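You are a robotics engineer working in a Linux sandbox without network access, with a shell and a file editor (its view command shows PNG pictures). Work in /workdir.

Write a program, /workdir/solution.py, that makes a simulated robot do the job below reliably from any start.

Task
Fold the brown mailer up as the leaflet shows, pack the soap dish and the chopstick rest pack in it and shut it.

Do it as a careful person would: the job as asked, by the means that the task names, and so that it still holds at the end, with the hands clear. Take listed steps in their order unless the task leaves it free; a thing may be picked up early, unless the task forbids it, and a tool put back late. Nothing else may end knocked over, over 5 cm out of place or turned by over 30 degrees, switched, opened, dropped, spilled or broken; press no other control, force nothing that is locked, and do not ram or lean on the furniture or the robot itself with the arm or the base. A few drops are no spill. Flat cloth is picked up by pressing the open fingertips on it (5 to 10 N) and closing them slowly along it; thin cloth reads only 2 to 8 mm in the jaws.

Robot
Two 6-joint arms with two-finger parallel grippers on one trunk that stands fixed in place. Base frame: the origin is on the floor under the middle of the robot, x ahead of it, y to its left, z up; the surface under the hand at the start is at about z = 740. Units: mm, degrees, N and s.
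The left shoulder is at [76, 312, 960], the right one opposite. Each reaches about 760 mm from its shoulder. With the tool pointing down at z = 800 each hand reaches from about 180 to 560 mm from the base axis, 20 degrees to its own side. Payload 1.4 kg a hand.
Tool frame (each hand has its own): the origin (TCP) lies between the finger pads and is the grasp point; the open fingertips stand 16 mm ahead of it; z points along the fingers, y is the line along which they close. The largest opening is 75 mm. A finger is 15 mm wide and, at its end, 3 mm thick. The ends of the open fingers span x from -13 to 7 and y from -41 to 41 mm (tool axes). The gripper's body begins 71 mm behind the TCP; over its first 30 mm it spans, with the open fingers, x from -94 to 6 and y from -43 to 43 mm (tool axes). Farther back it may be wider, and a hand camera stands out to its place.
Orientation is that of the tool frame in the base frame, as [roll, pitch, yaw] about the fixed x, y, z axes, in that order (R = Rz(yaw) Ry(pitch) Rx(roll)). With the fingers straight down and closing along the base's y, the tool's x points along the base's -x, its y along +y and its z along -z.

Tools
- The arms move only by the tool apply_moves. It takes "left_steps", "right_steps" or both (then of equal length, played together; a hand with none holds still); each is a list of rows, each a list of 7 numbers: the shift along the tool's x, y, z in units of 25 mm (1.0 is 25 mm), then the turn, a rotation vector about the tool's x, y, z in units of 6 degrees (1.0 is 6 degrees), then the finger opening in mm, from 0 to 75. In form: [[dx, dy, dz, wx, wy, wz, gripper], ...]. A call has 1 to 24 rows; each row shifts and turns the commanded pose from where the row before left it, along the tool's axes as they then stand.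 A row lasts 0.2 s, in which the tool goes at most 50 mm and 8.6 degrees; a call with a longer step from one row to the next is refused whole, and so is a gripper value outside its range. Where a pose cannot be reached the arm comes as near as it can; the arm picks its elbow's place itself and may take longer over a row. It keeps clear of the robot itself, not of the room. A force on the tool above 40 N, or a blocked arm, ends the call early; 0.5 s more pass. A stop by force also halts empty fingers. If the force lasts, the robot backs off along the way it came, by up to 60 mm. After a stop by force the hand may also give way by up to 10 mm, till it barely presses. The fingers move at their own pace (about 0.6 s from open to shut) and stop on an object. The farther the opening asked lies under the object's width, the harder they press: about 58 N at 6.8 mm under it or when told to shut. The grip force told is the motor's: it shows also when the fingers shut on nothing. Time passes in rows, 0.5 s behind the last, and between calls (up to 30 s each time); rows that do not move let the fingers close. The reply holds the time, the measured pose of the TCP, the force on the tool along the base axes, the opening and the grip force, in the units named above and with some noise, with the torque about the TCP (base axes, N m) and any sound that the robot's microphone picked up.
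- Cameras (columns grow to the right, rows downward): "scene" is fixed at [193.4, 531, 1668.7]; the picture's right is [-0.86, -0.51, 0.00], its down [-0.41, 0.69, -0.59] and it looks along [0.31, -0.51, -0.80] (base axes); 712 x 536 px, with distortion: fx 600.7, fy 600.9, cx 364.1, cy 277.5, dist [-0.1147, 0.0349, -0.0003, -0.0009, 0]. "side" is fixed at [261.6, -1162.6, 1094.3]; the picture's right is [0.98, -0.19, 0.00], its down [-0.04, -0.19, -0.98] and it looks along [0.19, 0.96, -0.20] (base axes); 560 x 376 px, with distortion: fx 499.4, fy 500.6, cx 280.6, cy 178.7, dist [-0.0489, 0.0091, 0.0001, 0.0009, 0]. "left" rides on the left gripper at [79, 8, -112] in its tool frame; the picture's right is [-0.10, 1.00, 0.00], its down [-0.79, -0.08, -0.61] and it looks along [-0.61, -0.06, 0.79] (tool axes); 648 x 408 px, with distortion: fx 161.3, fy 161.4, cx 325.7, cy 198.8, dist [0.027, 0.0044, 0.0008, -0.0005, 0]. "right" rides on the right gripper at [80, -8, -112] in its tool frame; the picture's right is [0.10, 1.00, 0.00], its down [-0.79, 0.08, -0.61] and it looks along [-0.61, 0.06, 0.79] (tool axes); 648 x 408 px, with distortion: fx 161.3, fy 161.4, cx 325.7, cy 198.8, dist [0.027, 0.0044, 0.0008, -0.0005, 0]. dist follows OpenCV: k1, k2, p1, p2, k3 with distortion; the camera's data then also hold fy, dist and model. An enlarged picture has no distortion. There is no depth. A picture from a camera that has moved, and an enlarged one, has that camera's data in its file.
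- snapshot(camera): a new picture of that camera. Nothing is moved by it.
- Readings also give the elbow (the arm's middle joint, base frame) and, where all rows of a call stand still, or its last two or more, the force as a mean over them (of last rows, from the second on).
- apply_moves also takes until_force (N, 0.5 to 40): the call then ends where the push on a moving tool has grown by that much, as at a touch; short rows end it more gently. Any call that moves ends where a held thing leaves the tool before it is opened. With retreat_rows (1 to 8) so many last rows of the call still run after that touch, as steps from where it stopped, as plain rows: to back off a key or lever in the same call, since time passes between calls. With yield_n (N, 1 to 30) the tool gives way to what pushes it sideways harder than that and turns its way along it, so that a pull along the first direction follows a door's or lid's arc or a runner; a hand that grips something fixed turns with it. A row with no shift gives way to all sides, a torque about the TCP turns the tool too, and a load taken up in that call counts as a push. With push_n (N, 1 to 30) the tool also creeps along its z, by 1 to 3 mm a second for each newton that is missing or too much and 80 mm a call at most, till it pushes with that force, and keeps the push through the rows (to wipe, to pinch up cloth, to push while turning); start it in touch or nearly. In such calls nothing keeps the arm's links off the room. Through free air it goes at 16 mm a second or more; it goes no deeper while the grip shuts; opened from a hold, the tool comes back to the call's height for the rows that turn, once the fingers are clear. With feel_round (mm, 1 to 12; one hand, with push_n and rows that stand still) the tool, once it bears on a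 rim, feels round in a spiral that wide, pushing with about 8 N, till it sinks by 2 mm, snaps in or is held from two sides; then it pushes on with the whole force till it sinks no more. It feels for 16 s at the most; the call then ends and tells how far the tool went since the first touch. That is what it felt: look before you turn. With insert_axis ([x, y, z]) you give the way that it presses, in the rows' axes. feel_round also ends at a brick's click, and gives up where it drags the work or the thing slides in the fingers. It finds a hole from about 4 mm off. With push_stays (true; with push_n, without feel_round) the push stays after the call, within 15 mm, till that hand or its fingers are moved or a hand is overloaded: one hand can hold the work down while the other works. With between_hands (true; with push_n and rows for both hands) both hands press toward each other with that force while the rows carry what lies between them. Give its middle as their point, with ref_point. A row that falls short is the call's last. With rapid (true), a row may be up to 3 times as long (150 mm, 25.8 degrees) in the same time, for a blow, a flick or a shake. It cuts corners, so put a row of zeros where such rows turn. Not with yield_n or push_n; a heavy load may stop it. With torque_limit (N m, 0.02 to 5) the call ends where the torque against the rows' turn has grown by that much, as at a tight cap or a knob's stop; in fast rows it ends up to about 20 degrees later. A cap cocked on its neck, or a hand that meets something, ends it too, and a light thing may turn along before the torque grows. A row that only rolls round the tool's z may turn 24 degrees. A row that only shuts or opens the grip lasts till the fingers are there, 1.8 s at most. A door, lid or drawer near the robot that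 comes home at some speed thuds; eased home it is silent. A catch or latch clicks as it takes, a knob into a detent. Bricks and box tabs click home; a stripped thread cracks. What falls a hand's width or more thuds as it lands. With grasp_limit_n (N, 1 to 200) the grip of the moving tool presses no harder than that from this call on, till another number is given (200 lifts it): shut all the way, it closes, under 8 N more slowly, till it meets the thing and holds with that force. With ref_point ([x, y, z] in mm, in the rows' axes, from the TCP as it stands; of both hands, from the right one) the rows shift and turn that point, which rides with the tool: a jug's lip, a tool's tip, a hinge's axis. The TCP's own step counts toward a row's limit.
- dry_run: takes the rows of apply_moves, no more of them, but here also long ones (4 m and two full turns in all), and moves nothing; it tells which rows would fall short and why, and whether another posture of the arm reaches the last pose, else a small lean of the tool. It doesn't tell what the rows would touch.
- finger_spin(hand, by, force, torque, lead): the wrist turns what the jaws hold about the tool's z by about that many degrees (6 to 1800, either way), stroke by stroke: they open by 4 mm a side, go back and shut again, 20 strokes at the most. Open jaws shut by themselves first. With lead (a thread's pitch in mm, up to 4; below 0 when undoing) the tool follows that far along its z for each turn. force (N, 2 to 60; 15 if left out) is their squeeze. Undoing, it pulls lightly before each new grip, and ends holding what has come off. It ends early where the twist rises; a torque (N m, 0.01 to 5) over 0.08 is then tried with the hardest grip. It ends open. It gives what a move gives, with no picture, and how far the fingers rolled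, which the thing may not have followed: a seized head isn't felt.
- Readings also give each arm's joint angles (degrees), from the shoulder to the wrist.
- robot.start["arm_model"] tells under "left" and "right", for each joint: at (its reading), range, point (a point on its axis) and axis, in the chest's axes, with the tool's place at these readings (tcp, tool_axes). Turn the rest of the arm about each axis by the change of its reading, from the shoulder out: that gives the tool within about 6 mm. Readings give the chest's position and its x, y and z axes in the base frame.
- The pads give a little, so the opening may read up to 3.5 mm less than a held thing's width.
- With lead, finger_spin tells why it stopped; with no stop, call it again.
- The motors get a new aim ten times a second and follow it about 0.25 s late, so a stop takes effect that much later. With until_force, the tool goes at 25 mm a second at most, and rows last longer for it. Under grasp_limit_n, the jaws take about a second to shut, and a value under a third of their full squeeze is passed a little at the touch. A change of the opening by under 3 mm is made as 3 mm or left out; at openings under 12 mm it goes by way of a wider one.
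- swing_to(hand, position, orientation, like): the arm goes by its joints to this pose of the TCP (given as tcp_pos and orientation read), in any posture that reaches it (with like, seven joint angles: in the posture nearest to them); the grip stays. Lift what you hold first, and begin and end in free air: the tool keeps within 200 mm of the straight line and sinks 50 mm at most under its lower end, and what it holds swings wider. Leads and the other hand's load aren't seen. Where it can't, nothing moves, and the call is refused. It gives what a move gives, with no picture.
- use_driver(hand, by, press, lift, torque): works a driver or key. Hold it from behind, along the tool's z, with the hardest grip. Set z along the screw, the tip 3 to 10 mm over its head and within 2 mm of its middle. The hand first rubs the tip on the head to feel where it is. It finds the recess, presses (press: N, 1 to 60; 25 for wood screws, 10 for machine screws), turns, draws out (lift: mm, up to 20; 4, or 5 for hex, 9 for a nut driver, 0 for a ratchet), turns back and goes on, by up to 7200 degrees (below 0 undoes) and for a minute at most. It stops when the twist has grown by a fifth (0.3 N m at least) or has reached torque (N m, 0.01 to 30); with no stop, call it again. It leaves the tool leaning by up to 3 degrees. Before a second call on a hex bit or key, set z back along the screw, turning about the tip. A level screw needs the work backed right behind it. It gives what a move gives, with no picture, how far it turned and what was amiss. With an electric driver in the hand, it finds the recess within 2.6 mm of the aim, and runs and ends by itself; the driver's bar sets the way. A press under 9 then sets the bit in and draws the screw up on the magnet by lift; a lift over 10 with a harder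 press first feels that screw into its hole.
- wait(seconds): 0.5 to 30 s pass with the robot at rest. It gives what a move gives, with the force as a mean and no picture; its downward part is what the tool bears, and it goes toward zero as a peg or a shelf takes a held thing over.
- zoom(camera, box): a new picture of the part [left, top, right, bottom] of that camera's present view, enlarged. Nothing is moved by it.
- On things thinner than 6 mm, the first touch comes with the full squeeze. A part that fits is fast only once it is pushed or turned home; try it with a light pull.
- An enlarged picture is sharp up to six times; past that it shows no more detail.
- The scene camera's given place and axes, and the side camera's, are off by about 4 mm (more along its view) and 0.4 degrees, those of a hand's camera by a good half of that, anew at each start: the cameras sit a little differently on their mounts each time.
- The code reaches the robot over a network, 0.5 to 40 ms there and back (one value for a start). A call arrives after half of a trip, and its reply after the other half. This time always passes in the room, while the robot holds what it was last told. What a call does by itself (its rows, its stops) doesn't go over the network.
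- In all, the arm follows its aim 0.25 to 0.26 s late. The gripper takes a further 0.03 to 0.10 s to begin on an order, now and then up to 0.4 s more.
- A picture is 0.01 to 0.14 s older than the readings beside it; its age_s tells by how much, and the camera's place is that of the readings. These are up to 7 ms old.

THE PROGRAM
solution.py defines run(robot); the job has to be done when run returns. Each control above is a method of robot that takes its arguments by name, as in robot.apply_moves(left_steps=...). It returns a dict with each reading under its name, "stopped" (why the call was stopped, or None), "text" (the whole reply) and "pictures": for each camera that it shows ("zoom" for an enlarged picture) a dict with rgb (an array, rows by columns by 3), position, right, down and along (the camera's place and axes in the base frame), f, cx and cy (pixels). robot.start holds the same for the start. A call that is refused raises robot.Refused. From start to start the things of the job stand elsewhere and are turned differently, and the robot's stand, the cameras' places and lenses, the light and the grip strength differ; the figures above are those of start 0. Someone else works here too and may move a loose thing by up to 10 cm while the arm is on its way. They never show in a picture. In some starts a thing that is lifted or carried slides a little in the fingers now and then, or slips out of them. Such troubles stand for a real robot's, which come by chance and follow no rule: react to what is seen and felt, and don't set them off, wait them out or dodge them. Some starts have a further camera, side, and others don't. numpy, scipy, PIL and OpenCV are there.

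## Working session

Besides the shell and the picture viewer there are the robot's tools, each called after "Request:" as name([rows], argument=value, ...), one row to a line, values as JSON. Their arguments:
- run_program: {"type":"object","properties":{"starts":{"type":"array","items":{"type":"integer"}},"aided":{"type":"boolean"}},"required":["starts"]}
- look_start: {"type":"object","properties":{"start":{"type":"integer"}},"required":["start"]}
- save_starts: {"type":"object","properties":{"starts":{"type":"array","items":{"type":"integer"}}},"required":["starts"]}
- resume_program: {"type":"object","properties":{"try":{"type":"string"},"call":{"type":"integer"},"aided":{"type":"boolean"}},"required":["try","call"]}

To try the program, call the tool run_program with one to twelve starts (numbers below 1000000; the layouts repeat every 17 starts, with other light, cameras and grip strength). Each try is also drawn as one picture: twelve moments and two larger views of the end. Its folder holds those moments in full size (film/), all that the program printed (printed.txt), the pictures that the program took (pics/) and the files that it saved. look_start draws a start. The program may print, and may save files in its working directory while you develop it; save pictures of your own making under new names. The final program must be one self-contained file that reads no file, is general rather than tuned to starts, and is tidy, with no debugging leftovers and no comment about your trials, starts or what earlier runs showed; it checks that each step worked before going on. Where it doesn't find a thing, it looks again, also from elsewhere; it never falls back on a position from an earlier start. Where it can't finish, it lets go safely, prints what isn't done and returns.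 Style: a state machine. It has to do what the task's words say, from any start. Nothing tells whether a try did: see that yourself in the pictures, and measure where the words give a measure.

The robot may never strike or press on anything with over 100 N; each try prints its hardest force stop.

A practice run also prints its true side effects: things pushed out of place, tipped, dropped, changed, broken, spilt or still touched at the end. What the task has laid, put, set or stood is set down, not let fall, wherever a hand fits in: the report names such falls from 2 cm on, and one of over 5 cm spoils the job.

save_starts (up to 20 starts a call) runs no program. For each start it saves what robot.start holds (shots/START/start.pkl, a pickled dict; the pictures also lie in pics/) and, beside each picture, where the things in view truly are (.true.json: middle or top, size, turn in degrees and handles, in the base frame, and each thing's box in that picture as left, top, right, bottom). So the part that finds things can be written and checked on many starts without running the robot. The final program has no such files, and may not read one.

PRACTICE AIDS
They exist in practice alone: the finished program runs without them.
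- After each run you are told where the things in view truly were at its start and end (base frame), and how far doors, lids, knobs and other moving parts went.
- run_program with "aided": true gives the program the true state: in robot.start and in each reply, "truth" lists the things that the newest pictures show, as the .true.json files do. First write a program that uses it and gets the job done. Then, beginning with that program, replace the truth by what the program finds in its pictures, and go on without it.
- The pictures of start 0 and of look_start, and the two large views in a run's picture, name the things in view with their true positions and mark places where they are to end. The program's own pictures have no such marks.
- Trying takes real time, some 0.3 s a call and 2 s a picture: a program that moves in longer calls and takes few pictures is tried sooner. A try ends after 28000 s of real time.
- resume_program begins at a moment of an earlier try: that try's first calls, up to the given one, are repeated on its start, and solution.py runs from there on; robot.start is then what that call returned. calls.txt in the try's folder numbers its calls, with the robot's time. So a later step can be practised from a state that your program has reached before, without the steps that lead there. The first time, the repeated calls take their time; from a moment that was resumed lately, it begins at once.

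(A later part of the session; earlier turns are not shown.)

```bash
cd /workdir && cat src/fit.py
```

```text
NAMES = list(PANELS)
RASTER_ORIGIN = vec(-240, -130)
FLAT = [15, 15, 0.01, 0.01, 0.01, 5]    # how far the pose of a mailer that lies on the table may be off
LIT_CARD = (0.18, 0.29)                 # the card's tint in full light; in the shade it is deeper


def make_raster():
    """The flat blank at 2 px a millimetre; each pixel holds its panel's number plus one."""
    raster = np.zeros((860, 960), np.uint8)
    shapes = [(PANELS[name][3], i + 1) for i, name in enumerate(NAMES)] + [(slot, 0) for slot in SLOTS]
    for outline, value in shapes:
        cv2.fillPoly(raster, [np.round((np.array(outline) - RASTER_ORIGIN) * 2).astype(np.int32)], value)
    return raster


RASTER = make_raster()


def panel_at(uv):
    """Number of the panel at these places of the flat blank, or -1."""
    ij = np.round((np.nan_to_num(uv).clip(-999, 999) - RASTER_ORIGIN) * 2).astype(int)
    return RASTER[ij[..., 1].clip(0, RASTER.shape[0] - 1), ij[..., 0].clip(0, RASTER.shape[1] - 1)].astype(int) - 1


def make_rim():
    """Points along all outlines: panel, place, outward normal, and the panel beyond a crease (-1 at a cut)."""
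    rows = []
    for i, name in enumerate(NAMES):
        for outline in [PANELS[name][3]] + (SLOTS if name == "floor" else []):
            corners = np.array(outline, float)
            for a, b in zip(corners, np.roll(corners, -1, 0)):
                count = int(np.linalg.norm(b - a) / 4 + 0.3)
                for s in (np.arange(count) + 0.5) / max(count, 1):
                    p, n = a + s * (b - a), unit([b[1] - a[1], a[0] - b[0]])
                    if panel_at(p + 1.2 * n) == i:
                        n = -n
                    rows.append([i, *p, *n, panel_at(p + 1.2 * n)])
    rows = np.array(rows)
    return rows[:, 0].astype(int), rows[:, 1:3], rows[:, 3:5], rows[:, 5].astype(int)


RIM_PANEL, RIM_AT, RIM_OUT, RIM_BEYOND = make_rim()


def carried_by(crease):
    """Which panels move when this crease is folded."""
    def moves(name):
        return name is not None and (name == crease or moves(PANELS[name][0]))
    return np.array([moves(name) for name in NAMES])


CARRIED = {name: carried_by(name) for name in NAMES}


def hidden(points, own, frames, eye):
    """Which of the points lie behind another panel, seen from the eye."""
    out = np.zeros(len(points), bool)
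    for i, T in enumerate(frames):
        back = inv(T)
        p, e = apply(back, points) - Z * CARD / 2, apply(back, eye) - Z * CARD / 2
        across = (p[:, 2] * e[2] < 0) & (own != i) & (np.abs(p[:, 2]) > 0.5)
        s = p[across, 2:] / (p[across, 2:] - e[2])
        out[across] |= panel_at((p[across] + s * (e - p[across]))[:, :2]) == i
    return out


def hand_hulls(grip):
    """Convex parts of a gripper in its tool frame."""
    def slab(x0, x1, y0, y1, z):
        return [(x, y, z) for x in (x0, x1) for y in (y0, y1)]

    parts = []
    for s in (1, -1):
        y = s * grip / 2
        levels = [slab(-6, 5, y, y + 3 * s, 16), slab(-13, 7, y, y + 7 * s, 0),
                  slab(-46, 7, y, y + 21 * s, -42), slab(-94, 7, y, y + 27 * s, -62), slab(-94, 7, y, y + 27 * s, -72)]
        parts += [a + b for a, b in zip(levels, levels[1:])]
    parts.append(slab(-94, 7, -45, 45, -70) + slab(-94, 7, -45, 45, -96))
    ring = [(-44 + 33 * math.cos(a), 33 * math.sin(a)) for a in np.radians(np.arange(0, 360, 45))]
    parts.append([(x, y, z) for x, y in ring for z in (-96, -215)])
    return [np.array(part, float) for part in parts]


def sample(image, px):
    px = np.asarray(px, np.float32)
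    return cv2.remap(image, px[..., 0], px[..., 1], cv2.INTER_LINEAR, borderMode=cv2.BORDER_REPLICATE)


def beyond(hull, z):
    """The part of a convex body that lies past this value of z."""
    near, far = hull[hull[:, 2] < z], hull[hull[:, 2] >= z]
    return np.vstack([far, *(a + (b - a) * (z - a[2]) / (b[2] - a[2]) for a in near for b in far)])


def silhouette(view, hulls, margin):
    """The pixels that these convex bodies take up in the view."""
    mask = np.zeros(view.rgb.shape[:2], np.uint8)
    for hull in hulls:
        local = beyond(apply(inv(view.pose), hull), 12)
        if len(local):
            n = local[:, :2] / local[:, 2:]
            scale = np.maximum(1, np.linalg.norm(n, axis=1, keepdims=True) / np.linalg.norm(view.c / view.f))
            px = view.distort(n / scale) * scale * view.f + view.c
            cv2.fillConvexPoly(mask, cv2.convexHull(np.round(px).astype(np.int32)), 1)
    return cv2.dilate(mask, np.ones((2 * margin + 1,) * 2, np.uint8)) > 0


def cover(view, hulls, margin):
    view.covered |= silhouette(view, hulls, margin)


def in_sight(view, points, border=4):
    """Pixels of the points, and which of them lie in the picture and clear of the robot."""
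    local = apply(inv(view.pose), points)
    px = view.pixels(local)
    ok = (local[:, 2] > 15) & np.all((px > border) & (px < view.size - 1 - border), 1)
    ok &= np.all(np.abs(local[:, :2] * view.f / np.maximum(local[:, 2:], 1) + view.c - px) < 200, 1)
    ij = px[ok].round().astype(int)
    ok[ok] = ~view.covered[ij[:, 1], ij[:, 0]]
    return px, ok


class Mailer:
    """Where the mailer lies and how far each crease is folded."""

    def __init__(self, pose, angles=None):
        self.pose = pose.copy()
        self.angles = {name: 0.0 for name in CREASES}
        self.angles.update(angles or {})

    def copy(self, **angles):
        """The mailer with other angles; a wall's top strip bends along with its inner wall."""
        tops = {"top" + name[-1]: angle for name, angle in angles.items() if name.startswith("inner")}
        return Mailer(self.pose, {**self.angles, **tops, **angles})

    def frames(self):
        frames = panel_frames(self.angles)
        return np.array([self.pose @ frames[name] for name in NAMES])

    def point(self, name, u, v):
        """Where a point of a panel's outer face now lies."""
        return apply(self.frames()[NAMES.index(name)], (u, v, 0))

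    def hulls(self):
        return [apply(T, [(u, v, z) for u, v in PANELS[name][3] for z in (0, CARD)])
                for name, T in zip(NAMES, self.frames())]

    def knee(self, tag):
        """How far a side's inner wall is folded from its outer wall."""
        return self.angles["top" + tag] + self.angles["inner" + tag]

    @property
    def yaw(self):
        return yaw_of(self.pose)


def facing_points(frames, panels, uv, eye):
    """Points on the faces that the panels turn to the eye, and how squarely the eye sees them."""
    T = frames[panels]
    side = np.einsum("ni,ni->n", T[:, :3, 2], eye - T[:, :3, 3]) - CARD / 2
    local = np.column_stack([uv, np.where(side > 0, CARD, 0.0)])
    points = np.einsum("nij,nj->ni", T[:, :3, :3], local) + T[:, :3, 3]
    return points, np.abs(side) / np.linalg.norm(points - eye, axis=1)


GRID = np.stack(np.meshgrid(np.arange(-222.0, 225, 6), np.arange(-114.0, 283, 6)), -1).reshape(-1, 2)
GRID = GRID[np.all([panel_at(GRID + d) >= 0 for d in ((0, 0), (3, 0), (-3, 0), (0, 3), (0, -3))], 0)]
GRID_PANEL = panel_at(GRID)


def learn_card(view, mailer):
    """Take the card's colour from where the mailer should be, and rate each pixel by it."""
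    smooth = cv2.GaussianBlur(view.rgb.astype(np.float32), (0, 0), 0.7)
    tint, light = chroma(smooth), smooth.mean(2)
    px, ok = in_sight(view, facing_points(mailer.frames(), GRID_PANEL, GRID, view.pose[:3, 3])[0])
    ij = px[ok].round().astype(int)
    tints, lights = tint[ij[:, 1], ij[:, 0]], light[ij[:, 1], ij[:, 0]]
    brown = (tints[:, 0] > 0.04) & (tints[:, 1] > 0.17) & (lights > 35)
    centre, level = LIT_CARD, 135.0
    if brown.sum() > 20:
        centre, level = np.median(tints[brown], 0), np.percentile(lights[brown], 75)
    d = tint - np.float32([centre, LIT_CARD])[:, None, None]
    d = np.where(d > 0, d / 2, d)
    view.card = (np.exp(-(np.sum(d * d, -1).min(0) / 0.13 ** 2) ** 2) * np.clip(light / level * 8 - 1.2, 0, 1)).astype(np.float32)
    view.tone = (np.sqrt(smooth / level)).astype(np.float32)


def rim_in_view(view, frames, panels):
    """The panels' outline points that the view should show: numbers, places, pixels, normals and weights."""
    eye = view.pose[:3, 3]
    points, square = facing_points(frames, RIM_PANEL, RIM_AT, eye)
    px, ok = in_sight(view, points)
    folded = np.einsum("ni,ni->n", frames[RIM_PANEL, :3, 2], frames[RIM_BEYOND, :3, 2]) < 0.7
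    outside = np.einsum("ni,ni->n", frames[RIM_PANEL, :3, 2], eye - points) < 0
    ok &= panels[RIM_PANEL] & (square > 0.06) & ((RIM_BEYOND < 0) | (folded & outside))
    ok[ok] = ~hidden(points[ok], RIM_PANEL[ok], frames, eye)
    index = np.flatnonzero(ok)
    points, px, R, out = points[ok], px[ok], frames[RIM_PANEL[ok], :3, :2], RIM_OUT[ok]
    along = view.project(points + np.einsum("nij,nj->ni", R, out[:, ::-1] * (1, -1))) - px
    outward = view.project(points + np.einsum("nij,nj->ni", R, out)) - px
    length = np.linalg.norm(along, axis=1) + 1e-9
    normal = along[:, ::-1] * (1, -1) / length[:, None]
    normal *= np.sign(np.sum(normal * outward, 1))[:, None]
    return index, points, px, normal, np.minimum(1.0, length)


def edge_strength(view, px, normal, reach):
    """How much each place along the normals looks like the end of a card face."""
    steps = np.arange(-reach - 3, reach + 3.01, 0.5)
    line = px[:, None] + steps[None, :, None] * normal[:, None]
    along = normal[:, None, ::-1] * (1, -1)
    tone = sum(sample(view.tone, line + s * along) for s in (-1.2, 0, 1.2)) / 3
    card = sample(view.card, line)
    free = sample((~view.covered).astype(np.float32), line)
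    jump = np.linalg.norm(tone[:, 8:-4] - tone[:, 4:-8], axis=2)
    return steps[6:-6], jump, np.maximum(card[:, :-12], card[:, 2:-10]) * free[:, 12:] * free[:, :-12]


def match_edges(view, px, normal, reach):
    """Distance along each normal to the likeliest edge, and the trust in it."""
    steps, jump, inside = edge_strength(view, px, normal, reach)
    peak = (jump >= np.roll(jump, 1, 1)) & (jump > np.roll(jump, -1, 1))
    peak[:, [0, -1]] = False
    score = peak * inside * np.clip((jump - 0.025) / 0.08, 0, 1)
    best = np.argmax(score * np.exp(-0.5 * (steps / (0.7 * reach)) ** 2), 1).clip(1, len(steps) - 2)
    rows = np.arange(len(px))
    a, b, c = jump[rows, best - 1], jump[rows, best], jump[rows, best + 1]
    shift = np.clip(0.5 * (a - c) / np.minimum(a - 2 * b + c, -1e-6), -1, 1)
    return steps[best] + 0.5 * shift, score[rows, best]


def twist(centre, x):
    """A small motion: a shift, and a turn in degrees about the centre."""
    R = from_rotvec(x[3:])
    return frame(R, centre - R @ centre + x[:3])


def fit_mailer(views, guess, slack, loose, reaches=(14, 14, 10, 10, 7, 5, 4, 3, 3), panels=CARRIED["floor"]):
    """Fit the mailer's pose, its loose creases and the cameras' poses to the edges in the views.

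    slack holds how far the pose may be off (mm and degrees), loose the same for each crease, and
    view.doubt the covariance of each camera's pose. Returns the mailer; the views are corrected in place.
    """
    creases = list(loose)
    first = 6 + len(creases)
    n = first + 6 * len(views)
    prior = np.zeros((n, n))
    prior[:first, :first] = np.diag(1 / np.r_[slack, [loose[c] for c in creases]] ** 2)
    for k, view in enumerate(views):
        prior[first + 6 * k:first + 6 * k + 6, first + 6 * k:first + 6 * k + 6] = np.linalg.inv(view.doubt)
    x = np.zeros(n)
    for k, view in enumerate(views):
        x[first + 6 * k:first + 6 * k + 6] = view.offset
    mailer = guess.copy()
    for reach in reaches:
        frames = mailer.frames()
        H, g = prior.copy(), -prior @ x
        found, sought = np.zeros(len(NAMES)), np.zeros(len(NAMES))
        for k, view in enumerate(views):
            index, points, px, normal, share = rim_in_view(view, frames, panels)
            if len(index) == 0:
                continue
            gap, trust = match_edges(view, px, normal, reach)
            slope = np.stack([np.sum((view.project(points + 0.1 * d) - px) * normal, 1) * 10 for d in (X, Y, Z)], 1)
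            J = np.zeros((len(index), n))
            J[:, :3], J[:, 3:6] = slope, np.radians(np.cross(points - mailer.pose[:3, 3], slope))
            for j, name in enumerate(creases):
                T = frames[NAMES.index(name)]
                arm = points - apply(T, vec(*PANELS[name][1], CARD / 2))
                swing = np.radians(np.cross(T[:3, :3] @ PANELS[name][2], arm))
                J[:, 6 + j] = np.sum(swing * slope, 1) * CARRIED[name][RIM_PANEL[index]]
            c = first + 6 * k
            J[:, c:c + 3], J[:, c + 3:c + 6] = -slope, -np.radians(np.cross(points - view.pivot, slope))
            noise = 0.7 + 0.3 * reach
            weight = share * trust / (1 + (gap / (0.25 * reach)) ** 2) / noise ** 2
            weight *= np.where(RIM_BEYOND[index] < 0, 1.0, 0.3)
            H += J.T @ (J * weight[:, None])
            g += J.T @ (weight * gap)
            good = share * (trust > 0.3) * (np.abs(gap) < 1.5)
            found += np.bincount(RIM_PANEL[index], good, len(NAMES))
            sought += np.bincount(RIM_PANEL[index], share, len(NAMES))
        x += np.linalg.solve(H, g)
        mailer = Mailer(twist(guess.pose[:3, 3], x[:6]) @ guess.pose, guess.angles)
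        for j, name in enumerate(creases):
            mailer.angles[name] += x[6 + j]
        for k, view in enumerate(views):
            view.offset = x[first + 6 * k:first + 6 * k + 6].copy()
            view.pose = twist(view.pivot, view.offset) @ view.given
    mailer.offsets = {view.name: view.offset for view in views}
    mailer.found, mailer.sought = dict(zip(NAMES, found)), dict(zip(NAMES, sought))
    mailer.quality, mailer.support = found.sum() / max(sought.sum(), 1.0), found.sum() - 0.5 * sought.sum()
    return mailer


def edge_support(view, mailer, panels):
    """How well the edges in the view bear out the outlines of these panels."""
    index, _, px, normal, share = rim_in_view(view, mailer.frames(), panels)
    if len(index) == 0:
        return 0.0
    gap, trust = match_edges(view, px, normal, 5)
    return float(np.sum(share * (trust * np.exp(-0.5 * (gap / 2.5) ** 2) - 0.3)))


def filling(view, mailer):
    """By how many square centimetres card outweighs table within the mailer's silhouette."""
    inside = silhouette(view, mailer.hulls(), 0) & ~view.covered
    scale = np.linalg.norm((mailer.pose - view.pose)[:3, 3]) / view.f[0] / 10
    return np.sum(view.card[inside] - is_table(view.rgb[inside])) * scale ** 2


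def track(views, guess, unsure, fast):
    """Fit the mailer near a guess; unsure tells for some creases by how many degrees the guess may be off."""
    def known(pending):
        return ~np.any([CARRIED[name] for name in pending] + [~CARRIED["floor"]], 0)

    pending = [name for name in CREASES if name in unsure and name not in fast]
    for view in views:
        learn_card(view, guess)
    mailer = fit_mailer(views, guess, FLAT, {}, (24, 18, 14, 10, 7, 5, 3), known(pending))
    while pending:
        name = pending.pop(0)
        panels = CARRIED[name] & known(pending)
        changes = np.arange(-2.5 * unsure[name], 2.51 * unsure[name], 1.5 if name.startswith(("inner", "back")) else 2.5)
        limits = (-8, 100) if name.startswith(("outer", "inner")) else (-60, 130)
        options = [mailer.copy(**{name: np.clip(guess.angles[name] + change, *limits)}) for change in changes]
        scores = [sum(edge_support(view, option, panels) for view in views) for option in options]
        mailer = options[int(np.argmax(scores - (changes / unsure[name]) ** 2))]
    loose = {name: 4.0 if name in unsure else 1.5 for name in FOLDS if name not in fast}
    mailer = fit_mailer(views, mailer, [5, 5, 0.3, 0.2, 0.2, 2], loose, (7, 5, 4, 3, 3))
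    mailer.support += sum(filling(view, mailer) for view in views if view.name not in HANDS)
    return mailer


def mend(views, mailer, fast):
    """Seek widely for the panels whose outlines the views do not bear out, and keep what fits clearly better."""
    for doubt, as_one in ((8, False), (30, True), (40, False)):
        lost = [name for name in FOLDS if name not in fast and mailer.found[name] < 0.45 * mailer.sought[name] - 3]
        lost = [name for name in lost if not (as_one and PANELS[name][0] in lost)]
        if lost:
            other = track(views, mailer, dict.fromkeys(lost, doubt), fast)
            gain = min(other.support - mailer.support, sum(other.found.values()) - sum(mailer.found.values()))
            swung = [name for name in lost if abs(other.angles[name] - mailer.angles[name]) > 12]
            if gain > 12 and sum(other.found[name] - 0.55 * other.sought[name] for name in swung) >= 0:
                mailer = other
    return mailer
```

```bash
cd /workdir && cat trk.py && ls runs/096_start1005 | head -30 && ls runs/096_start1005/pics | tail -20 && cat at.py && cat mk.py
```

```text
"""offline access to recorded tracks"""
from tools import *
import io,os
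exec(open('src/work.py').read());exec(open('src/job.py').read())
def undump(path):
    u=pickle.Unpickler(open(path,'rb'));u.persistent_load=lambda k:None if k=='robot' else globals()[k];return u.load()
def tracks(run,what='tracks'):
    d=glob.glob(f'runs/{run}*')[0];T=undump(d+f'/{what}.pkl');log=pickle.load(open(d+'/log.pkl','rb'))
    calls=[n for n,name,*_ in log if name in('zoom','snapshot')]
    fs=sorted(glob.glob(d+'/pics/*.png'),key=lambda f:int(f.split('/')[-1].split('_')[0]))[-len(calls):];F=dict(zip(calls,fs))
    for n,pre,guess,unsure,f,A,box in T:
        def views(n=n,pre=pre):
            out=[]
            for k,p in enumerate(pre):
                v=object.__new__(View);v.__dict__.update(copy.deepcopy(p));v.file=F[n-len(pre)+1+k];v.rgb=balanced(np.ascontiguousarray(cv2.imread(v.file)[...,::-1]))
                v.covered=np.unpackbits(v.mask)[:v.rgb[...,0].size].reshape(v.rgb.shape[:2])>0;out.append(v)
            return out
        yield n,views,guess,unsure,f,A,box
calls.txt
cp0.pkl
cp128.pkl
cp191.pkl
cp220.pkl
cp243.pkl
cp25.pkl
cp277.pkl
cp345.pkl
cp374.pkl
cp407.pkl
cp426.pkl
cp440.pkl
cp472.pkl
cp493.pkl
cp507.pkl
cp517.pkl
cp592.pkl
cp61.pkl
cp624.pkl
cp637.pkl
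cp661.pkl
cp672.pkl
cp683.pkl
cp694.pkl
cp705.pkl
cp716.pkl
cp727.pkl
cp738.pkl
cp749.pkl
805_left.json
805_left.png
806_right.json
806_right.png
809_zoom.json
809_zoom.png
810_zoom.json
810_zoom.png
811_left.json
811_left.png
812_right.json
812_right.png
814_zoom.json
814_zoom.png
815_zoom.json
815_zoom.png
816_left.json
816_left.png
817_right.json
817_right.png
#!/usr/bin/env python3
"""at.py run cols scale [x0,y0,x1,y1] n n n ... : pictures by my call numbers"""
import sys,glob,pickle,cv2
from tools import sheet
a=sys.argv[1:];d=sorted(glob.glob('runs/*'))[-1] if a[0]=='last' else glob.glob(f'runs/{a[0]}*')[0]
calls=[n for n,name,*_ in pickle.load(open(d+'/log.pkl','rb')) if name in('zoom','snapshot')]
F=dict(zip(calls,sorted(glob.glob(d+'/pics/*.png'),key=lambda f:int(f.split('/')[-1].split('_')[0]))[-len(calls):]))
box=None;ims=[];L=[]
for x in a[3:]:
    if ',' in x: box=eval(x);continue
    i=cv2.imread(F[int(x)])[...,::-1];ims.append(i[box[1]:box[3],box[0]:box[2]] if box else i);L.append(x)
sheet(ims,int(a[1]),scale=float(a[2]),labels=L)
import sys,base64,glob,zlib
s=''.join(open(f'src/{n}.py').read() for n in ('base','model','fit','rig','find','work','job'))+open('exp/dev.py').read()+open(f'exp/{sys.argv[1]}.py').read()
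if len(sys.argv)>2:
    f=glob.glob(f'runs/{sys.argv[2]}*/cp{sys.argv[3]}.pkl')[0]
    s+=f"\nSTATE={base64.b64encode(zlib.compress(open(f,'rb').read()))!r}\nSTATE_N={sys.argv[-1]}\n"
import os;s+=f"FROM,UNTIL={os.environ.get('FROM')!r},{os.environ.get('UNTIL')!r}\n"
s+=f"TRACE={ {k.split(':')[0]:int(k.split(':')[1]) for k in os.environ.get('TRACE','').split(',') if k} }\n"
s+=f"STEPS={os.environ.get('STEPS',90)}\n"
compile(s,'s','exec');open('solution.py','w').write(s)
```

```bash
cd /workdir && cat src/rig.py
```

```text
TIP = frame(None, (0, 0, 16))
DOWN = np.diag([-1.0, 1.0, -1.0])
GIVE = np.degrees(1 / vec(80, 80, 80, 20, 20, 20))    # degrees that each joint yields to one N m
DRAG = vec(0.15, 0.45, 0.5, 0.3, 0.15, 0.25)          # degrees that each joint trails by friction
MIDDLE = vec(30, 40, 100, 50, 90, 0)                  # the joints' readings in the middle of the work
PLATE = ((-120, 160), (-430, 430), (785, 845))        # the extent of the robot's base plate

# Balls round the hand's camera, the wrist and the fingers' roots, from the fingertips.
BULGES = vec((86, 0, -136, 18), (-44, 0, -182, 45), (-90, 58, -82, 8), (-90, -58, -82, 8))


class Trouble(Exception):
    """A step did not work."""


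class Aim:
    """A pose for the fingertips, with the opening and the force and torque (N mm) that they are to exert there."""

    def __init__(self, pose, grip=None, force=(0, 0, 0), torque=(0, 0, 0), pace=30.0):
        self.pose, self.grip, self.pace = pose, grip, pace
        self.force, self.torque = np.array(force, float), np.array(torque, float)


def attitude(heading, lean=0.0, roll=0.0, sway=0.0):
    """Tool axes: fingers down, rolled about themselves, tips leaning ahead (and swayed left), then headed."""
    return rot(Z, heading) @ rot(X, sway) @ rot(Y, -lean) @ rot(Z, roll) @ DOWN


def pad_at(R, point, width, facing):
    """The fingertips' pose that puts the end of one pad, the one that faces this way, at the point."""
    return frame(R, point + np.sign(R[:, 1] @ facing) * R[:, 1] * width / 2)


def rod(a, b, radius):
    along = unit(b - a)
    across = unit(np.cross(along, X if abs(along[0]) < 0.8 else Y))
    return np.array([end + rot(along, turn) @ across * radius for end in (a, b) for turn in range(0, 360, 45)])


def clearance(pose, width, points):
    """Roughly how far the nearest of these points lies outside a hand."""
    x, y, z = apply(inv(pose), points).T
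    depths, half = (0, 16, 58, 78, 112, 113), width / 2
    body = np.max([z, -260 - z, x - 7, -x - np.interp(-z, depths, (6, 13, 46, 94, 94, 77)),
                   np.abs(y) - np.interp(-z, depths, (half + 3, half + 7, half + 21, max(half + 27, 45), 45, 33))], 0)
    camera = np.linalg.norm([x - x.clip(0, 86), y, z + 136], axis=0) - 20
    return np.minimum(body, camera).min(initial=99)


def plate_gap(poses):
    """How near a hand comes to the robot's base plate in these fingertip poses."""
    x, _, z, _ = np.moveaxis(poses @ np.c_[BULGES[:, :3], np.ones(len(BULGES))].T, 1, 0)
    return np.min(np.hypot(np.maximum(x - PLATE[0][1], 0), np.maximum(z - PLATE[2][1], 0)) - BULGES[:, 3])


class Arm:
    """One arm: its readings, its calibration, and the rows that take its fingertips along a path."""

    def __init__(self, start, hand):
        self.hand = hand
        self.kin = Kinematics(start, hand)
        self.side = self.kin.side
        self.bias, self.gain, self.mount, self.footing = np.zeros((4, 6))
        self.stand, self.foot, self.limits = np.eye(4), apply(self.kin.chest, self.kin.base), self.kin.range
        self.obstacles = np.zeros((0, 3))
        self.read(start)
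        self.rest()
        self.camera = inv(self.reading) @ View(start["pictures"][hand]).pose

    def read(self, reply):
        R = Rotation.from_euler("xyz", reply[self.hand + "_orientation"], degrees=True).as_matrix()
        self.reading = self.stand @ frame(R, reply[self.hand + "_tcp_pos"])
        self.q = self.kin.solve(self.reading)[0]
        self.force = np.array(reply[self.hand + "_ft_force"], float)
        self.width = float(np.clip(reply[self.hand + "_grip_width"], 0, 75))

    def rest(self):
        """Take the measured pose as the commanded one, as the robot does after a stop."""
        self.command, self.q_aim, self.trim = self.reading.copy(), self.q.copy(), np.zeros(6)
        self.aim = Aim(self.tip, self.width)

    def take_back(self, rows):
        """Allow for rows that were sent but not played, and aim at where the hand is."""
        command = self.command
        for row in np.array(rows)[::-1]:
            command = command @ inv(frame(from_rotvec(6 * row[3:6]), 25 * row[:3]))
        self.rest()
        self.command = command

    def correct(self, shift=(0, 0, 0)):
        """Take the arm to stand where the calibration found it, and further off by this shift."""
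        stand = shifted(twist(self.foot, self.footing), shift)
        change, self.stand, self.kin.range = stand @ inv(self.stand), stand, self.limits + self.bias[:, None]
        self.kin.chest, self.reading, self.command, self.aim.pose = change @ [self.kin.chest, self.reading, self.command, self.aim.pose]

    def error(self, q):
        """How far the joints truly are from their readings."""
        return self.bias + self.gain * (q - MIDDLE) / 100

    def eye(self, q):
        """The true pose of the hand's camera at these readings."""
        return self.kin.chain(q + self.error(q))[0] @ twist(self.camera[:3, 3], self.mount) @ self.camera

    @property
    def tool(self):
        return self.kin.chain(self.q + self.error(self.q))[0]

    @property
    def tip(self):
        return self.tool @ TIP

    def room(self, poses):
        """Degrees left to the nearest joint limit, or to the robot's base plate, in the worst of these fingertip poses."""
        gap = min(plate_gap(poses), plate_gap(inv(self.stand) @ poses))
        return float(min(self.kin.solve(poses @ inv(TIP))[1].min(), (gap - 15) / 3))

    def bearing(self, point):
        """Heading and distance of a point from the arm's base."""
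        x, y, _ = point - apply(self.kin.chest, self.kin.base)
        return atan2(y, x), math.hypot(x, y)

    def hulls(self):
        """Convex bodies that enclose the arm."""
        tool, points, axes = self.kin.chain(self.q + self.error(self.q))
        links = [rod(points[1], points[2], 50), rod(points[2], points[3], 62), rod(points[3], points[5], 45),
                 rod(points[4] + 55 * axes[4], points[4] - 55 * axes[4], 38)]
        return [apply(tool, hull) for hull in hand_hulls(self.width)] + links

    def overshoot(self, q, aim):
        """How far beyond these angles the soft joints have to be sent to exert an aim's force and torque."""
        _, points, axes = self.kin.chain(q)
        torque = np.einsum("ni,ni->n", np.cross(aim.pose[:3, 3] - points, aim.force) + aim.torque, axes) / 1000
        return GIVE * torque

    def leeway(self, aims):
        """The room on a path, where the commands that reach beyond it must keep clear of the base plate too."""
        postures = self.kin.solve([aim.pose for aim in aims] @ inv(TIP))[0]
        commands = [self.kin.chain(q - self.error(q) + self.overshoot(q, aim))[0] @ TIP for q, aim in zip(postures, aims)]
        return min(self.room([aim.pose for aim in aims]), plate_gap(inv(self.stand) @ commands) - 12)

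    def row(self, aim):
        """The row that leads to this aim, allowing for the joints' friction and softness."""
        q = self.kin.solve(aim.pose @ inv(TIP))[0]
        q = q - self.error(q)
        step = q - self.q_aim
        self.trim += (DRAG * np.sign(step) - self.trim) * (1 - np.exp(-np.abs(step) / 0.3))
        command = self.kin.chain(q + self.trim + self.overshoot(q, aim))[0]
        change = inv(self.command) @ command
        excess = max(np.linalg.norm(change[:3, 3]) / 49, np.linalg.norm(rotvec(change[:3, :3])) / 8.5, 1.0)
        command = blend(self.command, command, 1 / excess)
        change = inv(self.command) @ command
        self.command, self.q_aim, self.aim = command, q, aim
        return [float(x) for x in (*change[:3, 3] / 25, *rotvec(change[:3, :3]) / 6, np.clip(aim.grip, 0, 75))]

    def spread(self, aims):
        """Fill in the aims so that each is one row from the last."""
        out, last = [], self.aim
        for aim in aims:
            grip = last.grip if aim.grip is None else aim.grip
            push = np.linalg.norm(aim.force - last.force)
            turn = np.linalg.norm(rotvec(last.pose[:3, :3].T @ aim.pose[:3, :3]))
            count = max(1, math.ceil(max(np.linalg.norm(aim.pose[:3, 3] - last.pose[:3, 3]) / aim.pace,
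                                         (turn + push) / 6.0, push / 3.0) - 1e-6))
            out += [Aim(blend(last.pose, aim.pose, s), grip, last.force + s * (aim.force - last.force),
                        last.torque + s * (aim.torque - last.torque)) for s in np.arange(1, count + 1) / count]
            last = out[-1]
        return out

    def route(self, goal, grip=None, height=0.0):
        """Aims that lead to the goal over the obstacles, at no less than this height, turning the way that the joints allow."""
        def raised(pose):
            return max((shifted(pose, share * max(0.0, level - pose[2, 3]) * Z) for share in (1, 0.7, 0.4, 0)),
                       key=lambda T: min(self.room([T]), 1))

        best, width = (-np.inf, None), max(self.aim.grip, grip or 0)
        for level in TABLE + height + np.arange(0, 181, 30):
            ends = [raised(self.aim.pose), raised(goal)]
            a, b = self.kin.solve(np.array(ends) @ inv(TIP))[0]
            count = math.ceil(max(np.abs(b - a).max() / 11, np.linalg.norm(ends[1][:3, 3] - ends[0][:3, 3]) / 40, 1))
            poses = []
            for s in np.arange(1, count) / count:
                swung = self.kin.chain(a + s * (b - a))[0] @ TIP
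                straight = frame(swung[:3, :3], blend(*ends, s)[:3, 3])
                poses.append(straight if self.room([straight]) > 3 else swung)
            poses = [ends[0], *poses, ends[1]]
            room = self.room(poses[int(level <= self.aim.pose[2, 3]):])
            score = min(*(clearance(T, width, self.obstacles) for T in poses), 12) + 100 * min(room, 1)
            best = max(best, (score, poses), key=lambda option: option[0])
            if score == 112:
                break
        return [Aim(best[1][0]), *(Aim(T, grip, pace=40) for T in best[1][1:]), Aim(goal, grip)]


class Rig:
    """The robot with both arms and its cameras."""

    def __init__(self, robot):
        self.robot = robot
        self.arms = {hand: Arm(robot.start, hand) for hand in HANDS}
        self.fixed = {name: View(picture) for name, picture in robot.start["pictures"].items() if name not in HANDS}
        self.calibrated = False
        self.heard = ""

    def send(self, rows, squeeze):
        """Play rows. If the call ends early because the jaws lose touch with what they held, tells in which row."""
        options = {"grasp_limit_n": squeeze} if squeeze else {}
        reply = self.robot.apply_moves(**{hand + "_steps": steps for hand, steps in rows.items()}, **options)
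        short = re.search(r"out of reach\D*(\d+)", reply["text"])
        for arm in self.arms.values():
            arm.read(reply)
            if "now the measured one" in reply["text"]:
                arm.rest()
            elif short and arm.hand in rows:
                arm.take_back(rows[arm.hand][int(short[1]) - 1:])
        self.heard += reply["text"]
        let_go = re.search(r"row (\d+).*left the tool", reply["stopped"] or "")
        if let_go:
            return int(let_go[1])
        if reply["stopped"] or short:
            raise Trouble(reply["stopped"] or "a pose was out of reach")
        return None

    def move(self, paths, squeeze=None):
        """Play a list of aims for each of the given arms, together; squeeze limits the grip force from now on."""
        paths = {arm: arm.spread(aims) for arm, aims in paths.items()}
        for arm, path in paths.items():
            if arm.room([aim.pose for aim in path]) < min(0.0, arm.room([arm.aim.pose]) - 1):
                raise Trouble(f"the {arm.hand} hand cannot reach {np.round(path[-1].pose[:3, 3])}")
        standing = {arm: [arm.aim] for arm in self.arms.values()}
        done, count = 0, max(map(len, paths.values()))
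        while done < count:
            rows = range(done, min(done + 24, count))
            cut = self.send({arm.hand: [arm.row(path[min(i, len(path) - 1)]) for i in rows] for arm, path in paths.items()}, squeeze)
            done += cut or len(rows)
            if cut:
                paths, count = {**standing, **paths}, max(count, done + 1)

    def settle(self, *arms):
        """In free air, nudge the joints until the readings are at the aim."""
        for _ in range(3):
            rows = {}
            for arm in arms:
                miss, aim = np.linalg.norm(arm.tip[:3, 3] - arm.aim.pose[:3, 3]), arm.aim
                if miss > 14:
                    arm.rest()
                elif miss > 1.2:
                    arm.trim += 0.6 * np.clip(arm.q_aim - arm.q, -1, 1)
                if miss > 1.2:
                    rows[arm.hand] = [arm.row(aim)]
            if not rows:
                break
            self.send(rows, None)

    def land(self, arm, pose, across):
        """Set the fingertips down on a narrow top, again and again until they meet its middle; returns the aim that does it."""
        aim = pose
        for _ in range(5):
            self.move({arm: [*[Aim(shifted(aim, 10 * Z))] * 2, Aim(aim, force=-6 * Z, pace=4)]})
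            miss = (pose - arm.tip)[:3, 3] @ across
            if abs(miss) < 1.5:
                break
            aim = shifted(aim, 0.8 * miss * across)
        return arm.aim.pose

    def view(self, camera, around=None):
        """A new picture, enlarged around some points if given, with its pose corrected and the arms marked in it."""
        if around is None:
            view = View(self.robot.snapshot(camera=camera)["pictures"][camera])
        else:
            whole = self.fixed[camera]
            px = whole.project(around)
            half = whole.size * np.clip((np.ptp(px, axis=0) / whole.size).max() / 2 + 0.03, 0.12, 0.5)
            middle = np.clip((px.min(0) + px.max(0)) / 2, half, whole.size - half)
            box = [int(x) for x in (*(middle - half), *(middle + half))]
            view = View(self.robot.zoom(camera=camera, box=box)["pictures"]["zoom"])
        view.name = camera
        if camera in HANDS:
            arm = self.arms[camera]
            view.given, view.pivot = arm.eye(arm.q), arm.tip[:3, 3]
            mm, degrees = (1.2, 0.35) if self.calibrated else (8, 4)
            loaded = 1 + np.linalg.norm(arm.aim.force) / 6
            view.doubt = np.diag(np.repeat([mm * loaded, degrees * loaded], 3) ** 2)
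        else:
            view.given = twist(view.pivot, self.fixed[camera].offset) @ view.pose
            if self.calibrated:
                view.doubt = np.diag(np.repeat([0.4, 0.02], 3) ** 2)
        view.pose = view.given.copy()
        cover(view, [vec(*itertools.product(*PLATE))] * (camera not in HANDS), 3)
        for arm in self.arms.values():
            stalk = [rod(apply(arm.tool, (0, 0, -124)), apply(arm.tool, (105, 0, -124)), 18)]
            cover(view, arm.hulls()[:-4] if arm.hand == camera else arm.hulls() + stalk, 3)
        return view

    def calibrate(self, sightings, pose):
        """Find the joints' and cameras' errors from views of the flat blank, each fitted to the given pose.

        A sighting is a fitted view with the joint readings at its time. Returns the blank's corrected pose.
        """
        def take(x):
            parts = iter(x.reshape(-1, 6))
            for arm in self.arms.values():
                arm.bias, arm.gain, arm.mount, arm.footing = itertools.islice(parts, 4)
                arm.correct()
            for whole in self.fixed.values():
                whole.offset = next(parts)
            return twist(pose[:3, 3], next(parts))

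        def misfit(x):
            shift, out = take(x), [x / prior]
            for view, q in sightings:
                if view.name in HANDS:
                    camera, centre, scale = self.arms[view.name].eye(q), view.pivot, (0.5, 0.15)
                else:
                    camera, centre, scale = twist(view.pivot, self.fixed[view.name].offset) @ view.given, pose[:3, 3], (0.3, 0.2)
                gap = shift @ view.pose @ inv(camera)
                out.append(np.r_[apply(gap, centre) - centre, rotvec(gap[:3, :3])] / np.repeat(scale, 3))
            return np.concatenate(out)

        arm_prior = [2.5] * 6 + [0.5] * 6 + [2, 2, 2, 0.25, 0.25, 0.25] + [15, 4, 4, 0.3, 0.3, 0.01]
        prior = np.array(arm_prior * 2 + [4, 4, 4, 0.4, 0.4, 0.4] * len(self.fixed) + [30, 30, 1, 0.01, 0.01, 10])
        x = np.zeros(len(prior))
        J = np.array([misfit(d) for d in np.eye(len(x)) * 0.01]).T * 100 - 100 * misfit(x)[:, None]
        for _ in range(5):
            x = x - np.linalg.lstsq(J, misfit(x), rcond=None)[0]
        self.calibrated = np.sqrt(np.mean(misfit(x)[len(x):] ** 2)) < 2.5
        shift = take(x * self.calibrated)
        for arm in self.arms.values():
            arm.aim = Aim(arm.kin.chain(arm.q_aim + arm.error(arm.q_aim))[0] @ TIP, arm.aim.grip)
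        if not self.calibrated:
            raise Trouble("the views of the blank do not agree")
        return shift @ pose
```

```bash
cd /workdir && ./at.py 096_start1005 2 1 663 664 665 666 && cat tools.py && cat exp/dev.py exp/all.py
```

```text
import time,sys,pickle,json,glob
exec(open('/workdir/src/base.py').read()); exec(open('/workdir/src/model.py').read())
exec(open('/workdir/src/fit.py').read())
exec(open('/workdir/src/rig.py').read());exec(open('/workdir/src/find.py').read())
np.set_printoptions(suppress=True,precision=1,linewidth=200)
def draw(view,B,angles,s=1,col=(255,0,255)):
    im=cv2.resize(view.rgb,None,fx=s,fy=s,interpolation=cv2.INTER_CUBIC)
    F=panel_frames(angles)
    for n,(par,pt,ax,ol) in PANELS.items():
      for o in [ol]+(SLOTS if n=='floor' else []):
        o=np.array([(u,v,CARD) for u,v in o]);o=np.vstack([np.linspace(a,b,12) for a,b in zip(o,np.roll(o,-1,0))])
        L=apply(inv(view.pose)@B@F[n],o);px=(view.pixels(L)+.5)*s-.5
        for a,b,za,zb in zip(px[:-1],px[1:],L[:-1,2],L[1:,2]):
            if min(za,zb)>5 and np.abs([a,b]).max()<4000: cv2.line(im,tuple((a*16).astype(int)),tuple((b*16).astype(int)),col,1,cv2.LINE_AA,4)
    return im
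def sheet(ims,cols,path='/workdir/pics/m.png',scale=1,labels=None):
    ims=[cv2.resize(i,None,fx=scale,fy=scale,interpolation=cv2.INTER_AREA) if scale!=1 else i.copy() for i in ims]
    h=max(i.shape[0] for i in ims);w=max(i.shape[1] for i in ims);rows=-(-len(ims)//cols)
    W=np.zeros((h*rows,w*cols,3),np.uint8)
    for k,i in enumerate(ims):
        if labels:
            cv2.putText(i,str(labels[k]),(3,14),0,.5,(0,0,0),3);cv2.putText(i,str(labels[k]),(3,14),0,.5,(255,255,0),1)
        W[k//cols*h:k//cols*h+i.shape[0],k%cols*w:k%cols*w+i.shape[1]]=i
    cv2.imwrite(path,W[...,::-1])
def read_pose(r,h):
    return frame(Rotation.from_euler('xyz',r[h+'_orientation'],degrees=True).as_matrix(),r[h+'_tcp_pos'])
class FakeRobot:
    def __init__(s,n): s.start=pickle.load(open(f'/workdir/shots/{n}/start.pkl','rb'))
    def snapshot(s,camera): return s.start
def truth(n):
    T={}
    for f in glob.glob(f'/workdir/shots/{n}/pics/*.true.json'):
        for t in json.load(open(f))['things']: T[t['name']]=t
    return T


import time, pickle, os, traceback, builtins, base64, zlib
np.set_printoptions(suppress=True,precision=1,linewidth=200)
OUT=[]
def print(*a,**k): OUT.append(' '.join(map(str,a)))
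class Counter:
    def __init__(s,robot,n=0): s._r=robot; s.n=n; s.start=robot.start; s.Refused=robot.Refused; s.truth={}; s.log=[]; s.t=0
    def __getattr__(s,name):
        f=getattr(s._r,name)
        def call(**kw):
            s.n+=1
            r=f(**kw)
            s.t=r.get('time',s.t)
            if name=='apply_moves': s.truth={}
            for t in r.get('truth') or []: s.truth[t['name']]=t
            s.log.append((s.n,name,kw,{k:v for k,v in r.items() if k!='pictures'}))
            for line in r['text'].split('\n'):
                if name=='apply_moves' and not line.startswith(('left_','right_','chest','time','stops so','left joints','right joints')): print('   !',s.n,line.replace('; the commanded pose is now the measured one','').replace(' (the readings are from after the stop)','')[:130])
            return r
        return call
SHORT={'front wall':'front','back wall':'back','lid':'lid','tuck flap':'tuck'}
for a,b in (('right','R'),('left','L')):
    for c,d in (('front ear','front_ear'),('back ear','back_ear'),('outer wall','outer'),('wall top','top'),('inner wall','inner'),('lid wing','wing')): SHORT[a+' '+c]=d+b
def true_angles(robot): return {SHORT[k[13:]]:t['now'] for k,t in sorted(robot.truth.items()) if 'now' in t}
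def nm(k): return k.replace('front_ear','fe').replace('back_ear','be')
LAST={}
def tr(robot):
    m=robot.truth.get('brown mailer');A=true_angles(robot)
    s=(f"box {m['centre'][0]:.0f},{m['centre'][1]:.0f},{m['yaw']:.0f}"+(f" tilt{m['tilt']} " if m['tilt'] else ' ') if m else '')+' '.join(f"{nm(k)}={a:.0f}" for k,a in A.items() if abs(a-LAST.get(k,0))>1.5)
    LAST.update({k:a for k,a in A.items() if abs(a-LAST.get(k,0))>1.5});return s
def s1(rig,a,tag=''):
    print(f'[{rig.robot.n}] {tag}',f"{a.hand[0]} e{a.tip[:3,3]-a.aim.pose[:3,3]} F{a.force.round()} w{a.width:.0f}",tr(rig.robot))
def peek(job,tag='',arms=(),p=None,size=90,cams=None):
    if 'DRY' in globals(): return
    p=job.mailer.pose[:3,3]+40*Z if p is None else p
    for c in cams or list(job.rig.fixed)[-1:]: job.rig.view(c,p+size*np.vstack([np.eye(3),-np.eye(3)])) if c not in HANDS else job.rig.view(c)
    for a in arms: s1(job.rig,a,tag)
    if not arms: print(f'[{job.rig.robot.n}] {tag}',tr(job.rig.robot))
class Pk(pickle.Pickler):
    def persistent_id(s,o): return 'robot' if isinstance(o,Counter) else o.__name__ if isinstance(o,type) and globals().get(o.__name__) is o and o is not Rotation else None
def dump(o,path):
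    with open(path,'wb') as f: Pk(f).dump(o)
def undump(data,robot=None):
    import io
    u=pickle.Unpickler(io.BytesIO(data));u.persistent_load=lambda k:robot if k=='robot' else globals()[k];return u.load()
def checkpoint(job,state=None):
    if 'DRY' in globals(): return
    for v in job.rig.fixed.values(): v.rgb=v.covered=None
    dump((job,state,LAST),f'cp{job.rig.robot.n}.pkl');print(f'=={state} {job.rig.robot.n}')
def restore(robot):
    job,state,last=undump(zlib.decompress(base64.b64decode(STATE)),robot);LAST.update(last);robot.n=STATE_N;job.__dict__.setdefault("slips",0);job.locked=len(job.locked) if isinstance(job.locked,str) else job.locked;[a.__dict__.setdefault("limits",a.kin.range) for a in job.arms];state={"turn_box":"place_box"}.get(state,state);job.packed=job.__dict__.get("packed") or {};job.packed=dict.fromkeys(ITEMS,np.eye(4)) if job.packed is True else job.packed;[a.__dict__.setdefault("obstacles",facing_points(job.mailer.frames(),GRID_PANEL,GRID,Z*2000)[0]) for a in job.arms];return job,state
_look,_track=Worker.look,track
QS=[]
def track(views,guess,unsure,fast):
    for v in views: v.mask=np.packbits(v.covered)
    pre=[{k:(x.copy() if hasattr(x,'copy') else x) for k,x in v.__dict__.items() if k not in('rgb','covered','card','tone','thing','free')} for v in views]
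    f=_track(views,guess,unsure,fast);r=ROBOT[0];QS.append(f'{f.quality:.2f}'[1:])
    TRACKS.append((r.n,pre,guess,unsure,f,true_angles(r),r.truth.get('brown mailer')))
    return f
BAD=['']
def look(s,*o,**unsure):
    QS.clear();out=_look(s,*o,**unsure);f=s.mailer;r=ROBOT[0];A=true_angles(r);m=r.truth.get('brown mailer')
    bad=[f'{nm(k)}:{f.angles[k]:.0f}/{a:.0f}' for k,a in A.items() if not k.startswith(('top','inner')) and abs(f.angles[k]-a)>4]
    bad+=[f'knee{t}:{x:.0f}/{y:.0f}' for t in 'RL' if 'top'+t in A and 'inner'+t in A for x,y in [(f.knee(t),A['top'+t]+A['inner'+t])] if abs(x-y)>6]
    if m and (np.linalg.norm(f.pose[:2,3]-m['centre'][:2])>8 or abs(wrap(f.yaw-m['yaw']))>2): bad.append(f'pose{f.pose[:2,3]}{f.yaw:.0f}')
    t=tr(r) if A else f'{f.pose[:2,3].round()} {f.yaw:.0f} '+' '.join(f'{nm(k)}={f.angles[k]:.0f}' for k in unsure)
    key=[b.split(':')[0][:4] for b in bad]
    if unsure or (bad and key!=BAD[0]) or f.quality<.6 or '=' in t: print(f'[{r.n}] q{"".join(QS)}',t,'BAD '+' '.join(bad) if bad else '')
    BAD[0]=key
    return out
Worker.look=look
ROBOT=[];TRACKS=[]
def play(job,state,until=None):
    last=None;visits=collections.Counter()
    for _ in range(STEPS):
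        if state!=last: checkpoint(job,state)
        if state in (None,until) or visits[state]>=(4 if state=='recover' else 12): break
        visits[state]+=1
        try: last,state=state,getattr(job,state)()
        except (Trouble,job.rig.robot.Refused) as e:
            print('TROUBLE',job.rig.robot.n,str(e)[:70],*[f'{f.name}:{f.lineno}' for f in traceback.extract_tb(e.__traceback__)][1:3]);last,state=state,'recover'
    else: checkpoint(job,state)
def run(robot):
    robot=Counter(robot);ROBOT.append(robot);t=time.time()
    try: main(robot)
    except Exception as e: print('EXC',repr(e)[:150],[(f.name,f.lineno) for f in traceback.extract_tb(e.__traceback__)][2:])
    pickle.dump(robot.log,open('log.pkl','wb'));dump(TRACKS,'tracks.pkl');dump(FINDS,'finds.pkl')
    open('out.txt','w').write('\n'.join(OUT)+'\n'); builtins.print('real',round(time.time()-t),OUT[-1][:100])
_send=Rig.send
def send(s,rows,squeeze):
    n=min([TRACE[f.name] for f in traceback.extract_stack() if f.name in TRACE]+[99])
    if n==99 or any(f.name in('approach','settle','park') for f in traceback.extract_stack()): return _send(s,rows,squeeze)
    for i in range(0,max(map(len,rows.values())),n):
        k=_send(s,{h:r[i:i+n] for h,r in rows.items()},squeeze)
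        for c in s.fixed: s.robot.zoom(camera=c,box=[100,60,500,360] if c=='side' else [150,100,560,420])
        t=tr(s.robot);a=s.arms[list(rows)[-1]]
        if '=' in t or 'tilt' in t: print(f' {s.robot.n}',f"e{(a.tip[:3,3]-s.trace_aims[a.hand][min(i+n,len(s.trace_aims[a.hand]))-1].pose[:3,3]).round().astype(int)}{a.force.round() if np.linalg.norm(a.force)>9 else ''}w{a.width:.0f}".replace('.',''),t.split(' ',2)[-1])
        if k: return i+k
_row=Arm.row;ROWAIMS={}
def row(s,aim): ROWAIMS.setdefault(s.hand,[]).append(aim);return _row(s,aim)
def send2(s,rows,squeeze):
    s.trace_aims=dict(ROWAIMS);ROWAIMS.clear();return send(s,rows,squeeze)
Arm.row=row;Rig.send=send2
_find_item=find_item;FINDS=[]
def find_item(views,name,mailer,*edge):
    for v in views: v.mask=np.packbits(v.covered)
    pre=[{k:(x.copy() if hasattr(x,'copy') else x) for k,x in v.__dict__.items() if k not in('rgb','covered','card','tone','thing','free')} for v in views]
    FOUND.clear();P=_find_item(views,name,mailer,*edge);r=ROBOT[0];t=r.truth.get(name);FINDS.append((r.n,pre,mailer,(name,edge),P,t,None))
    e=None if P is None or not t else np.r_[P[:2,3]-t['centre'][:2],(yaw_of(P)-t['yaw']+90)%180-90].round()
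    if P is None or (e is not None and np.abs(e).max()>20): print(f'[{r.n}]',name[:4],e,*FOUND)
    return P
def main(robot):
    job,state=restore(robot) if 'STATE' in globals() else (Job(robot),'survey')
    play(job,FROM or state,UNTIL)
```

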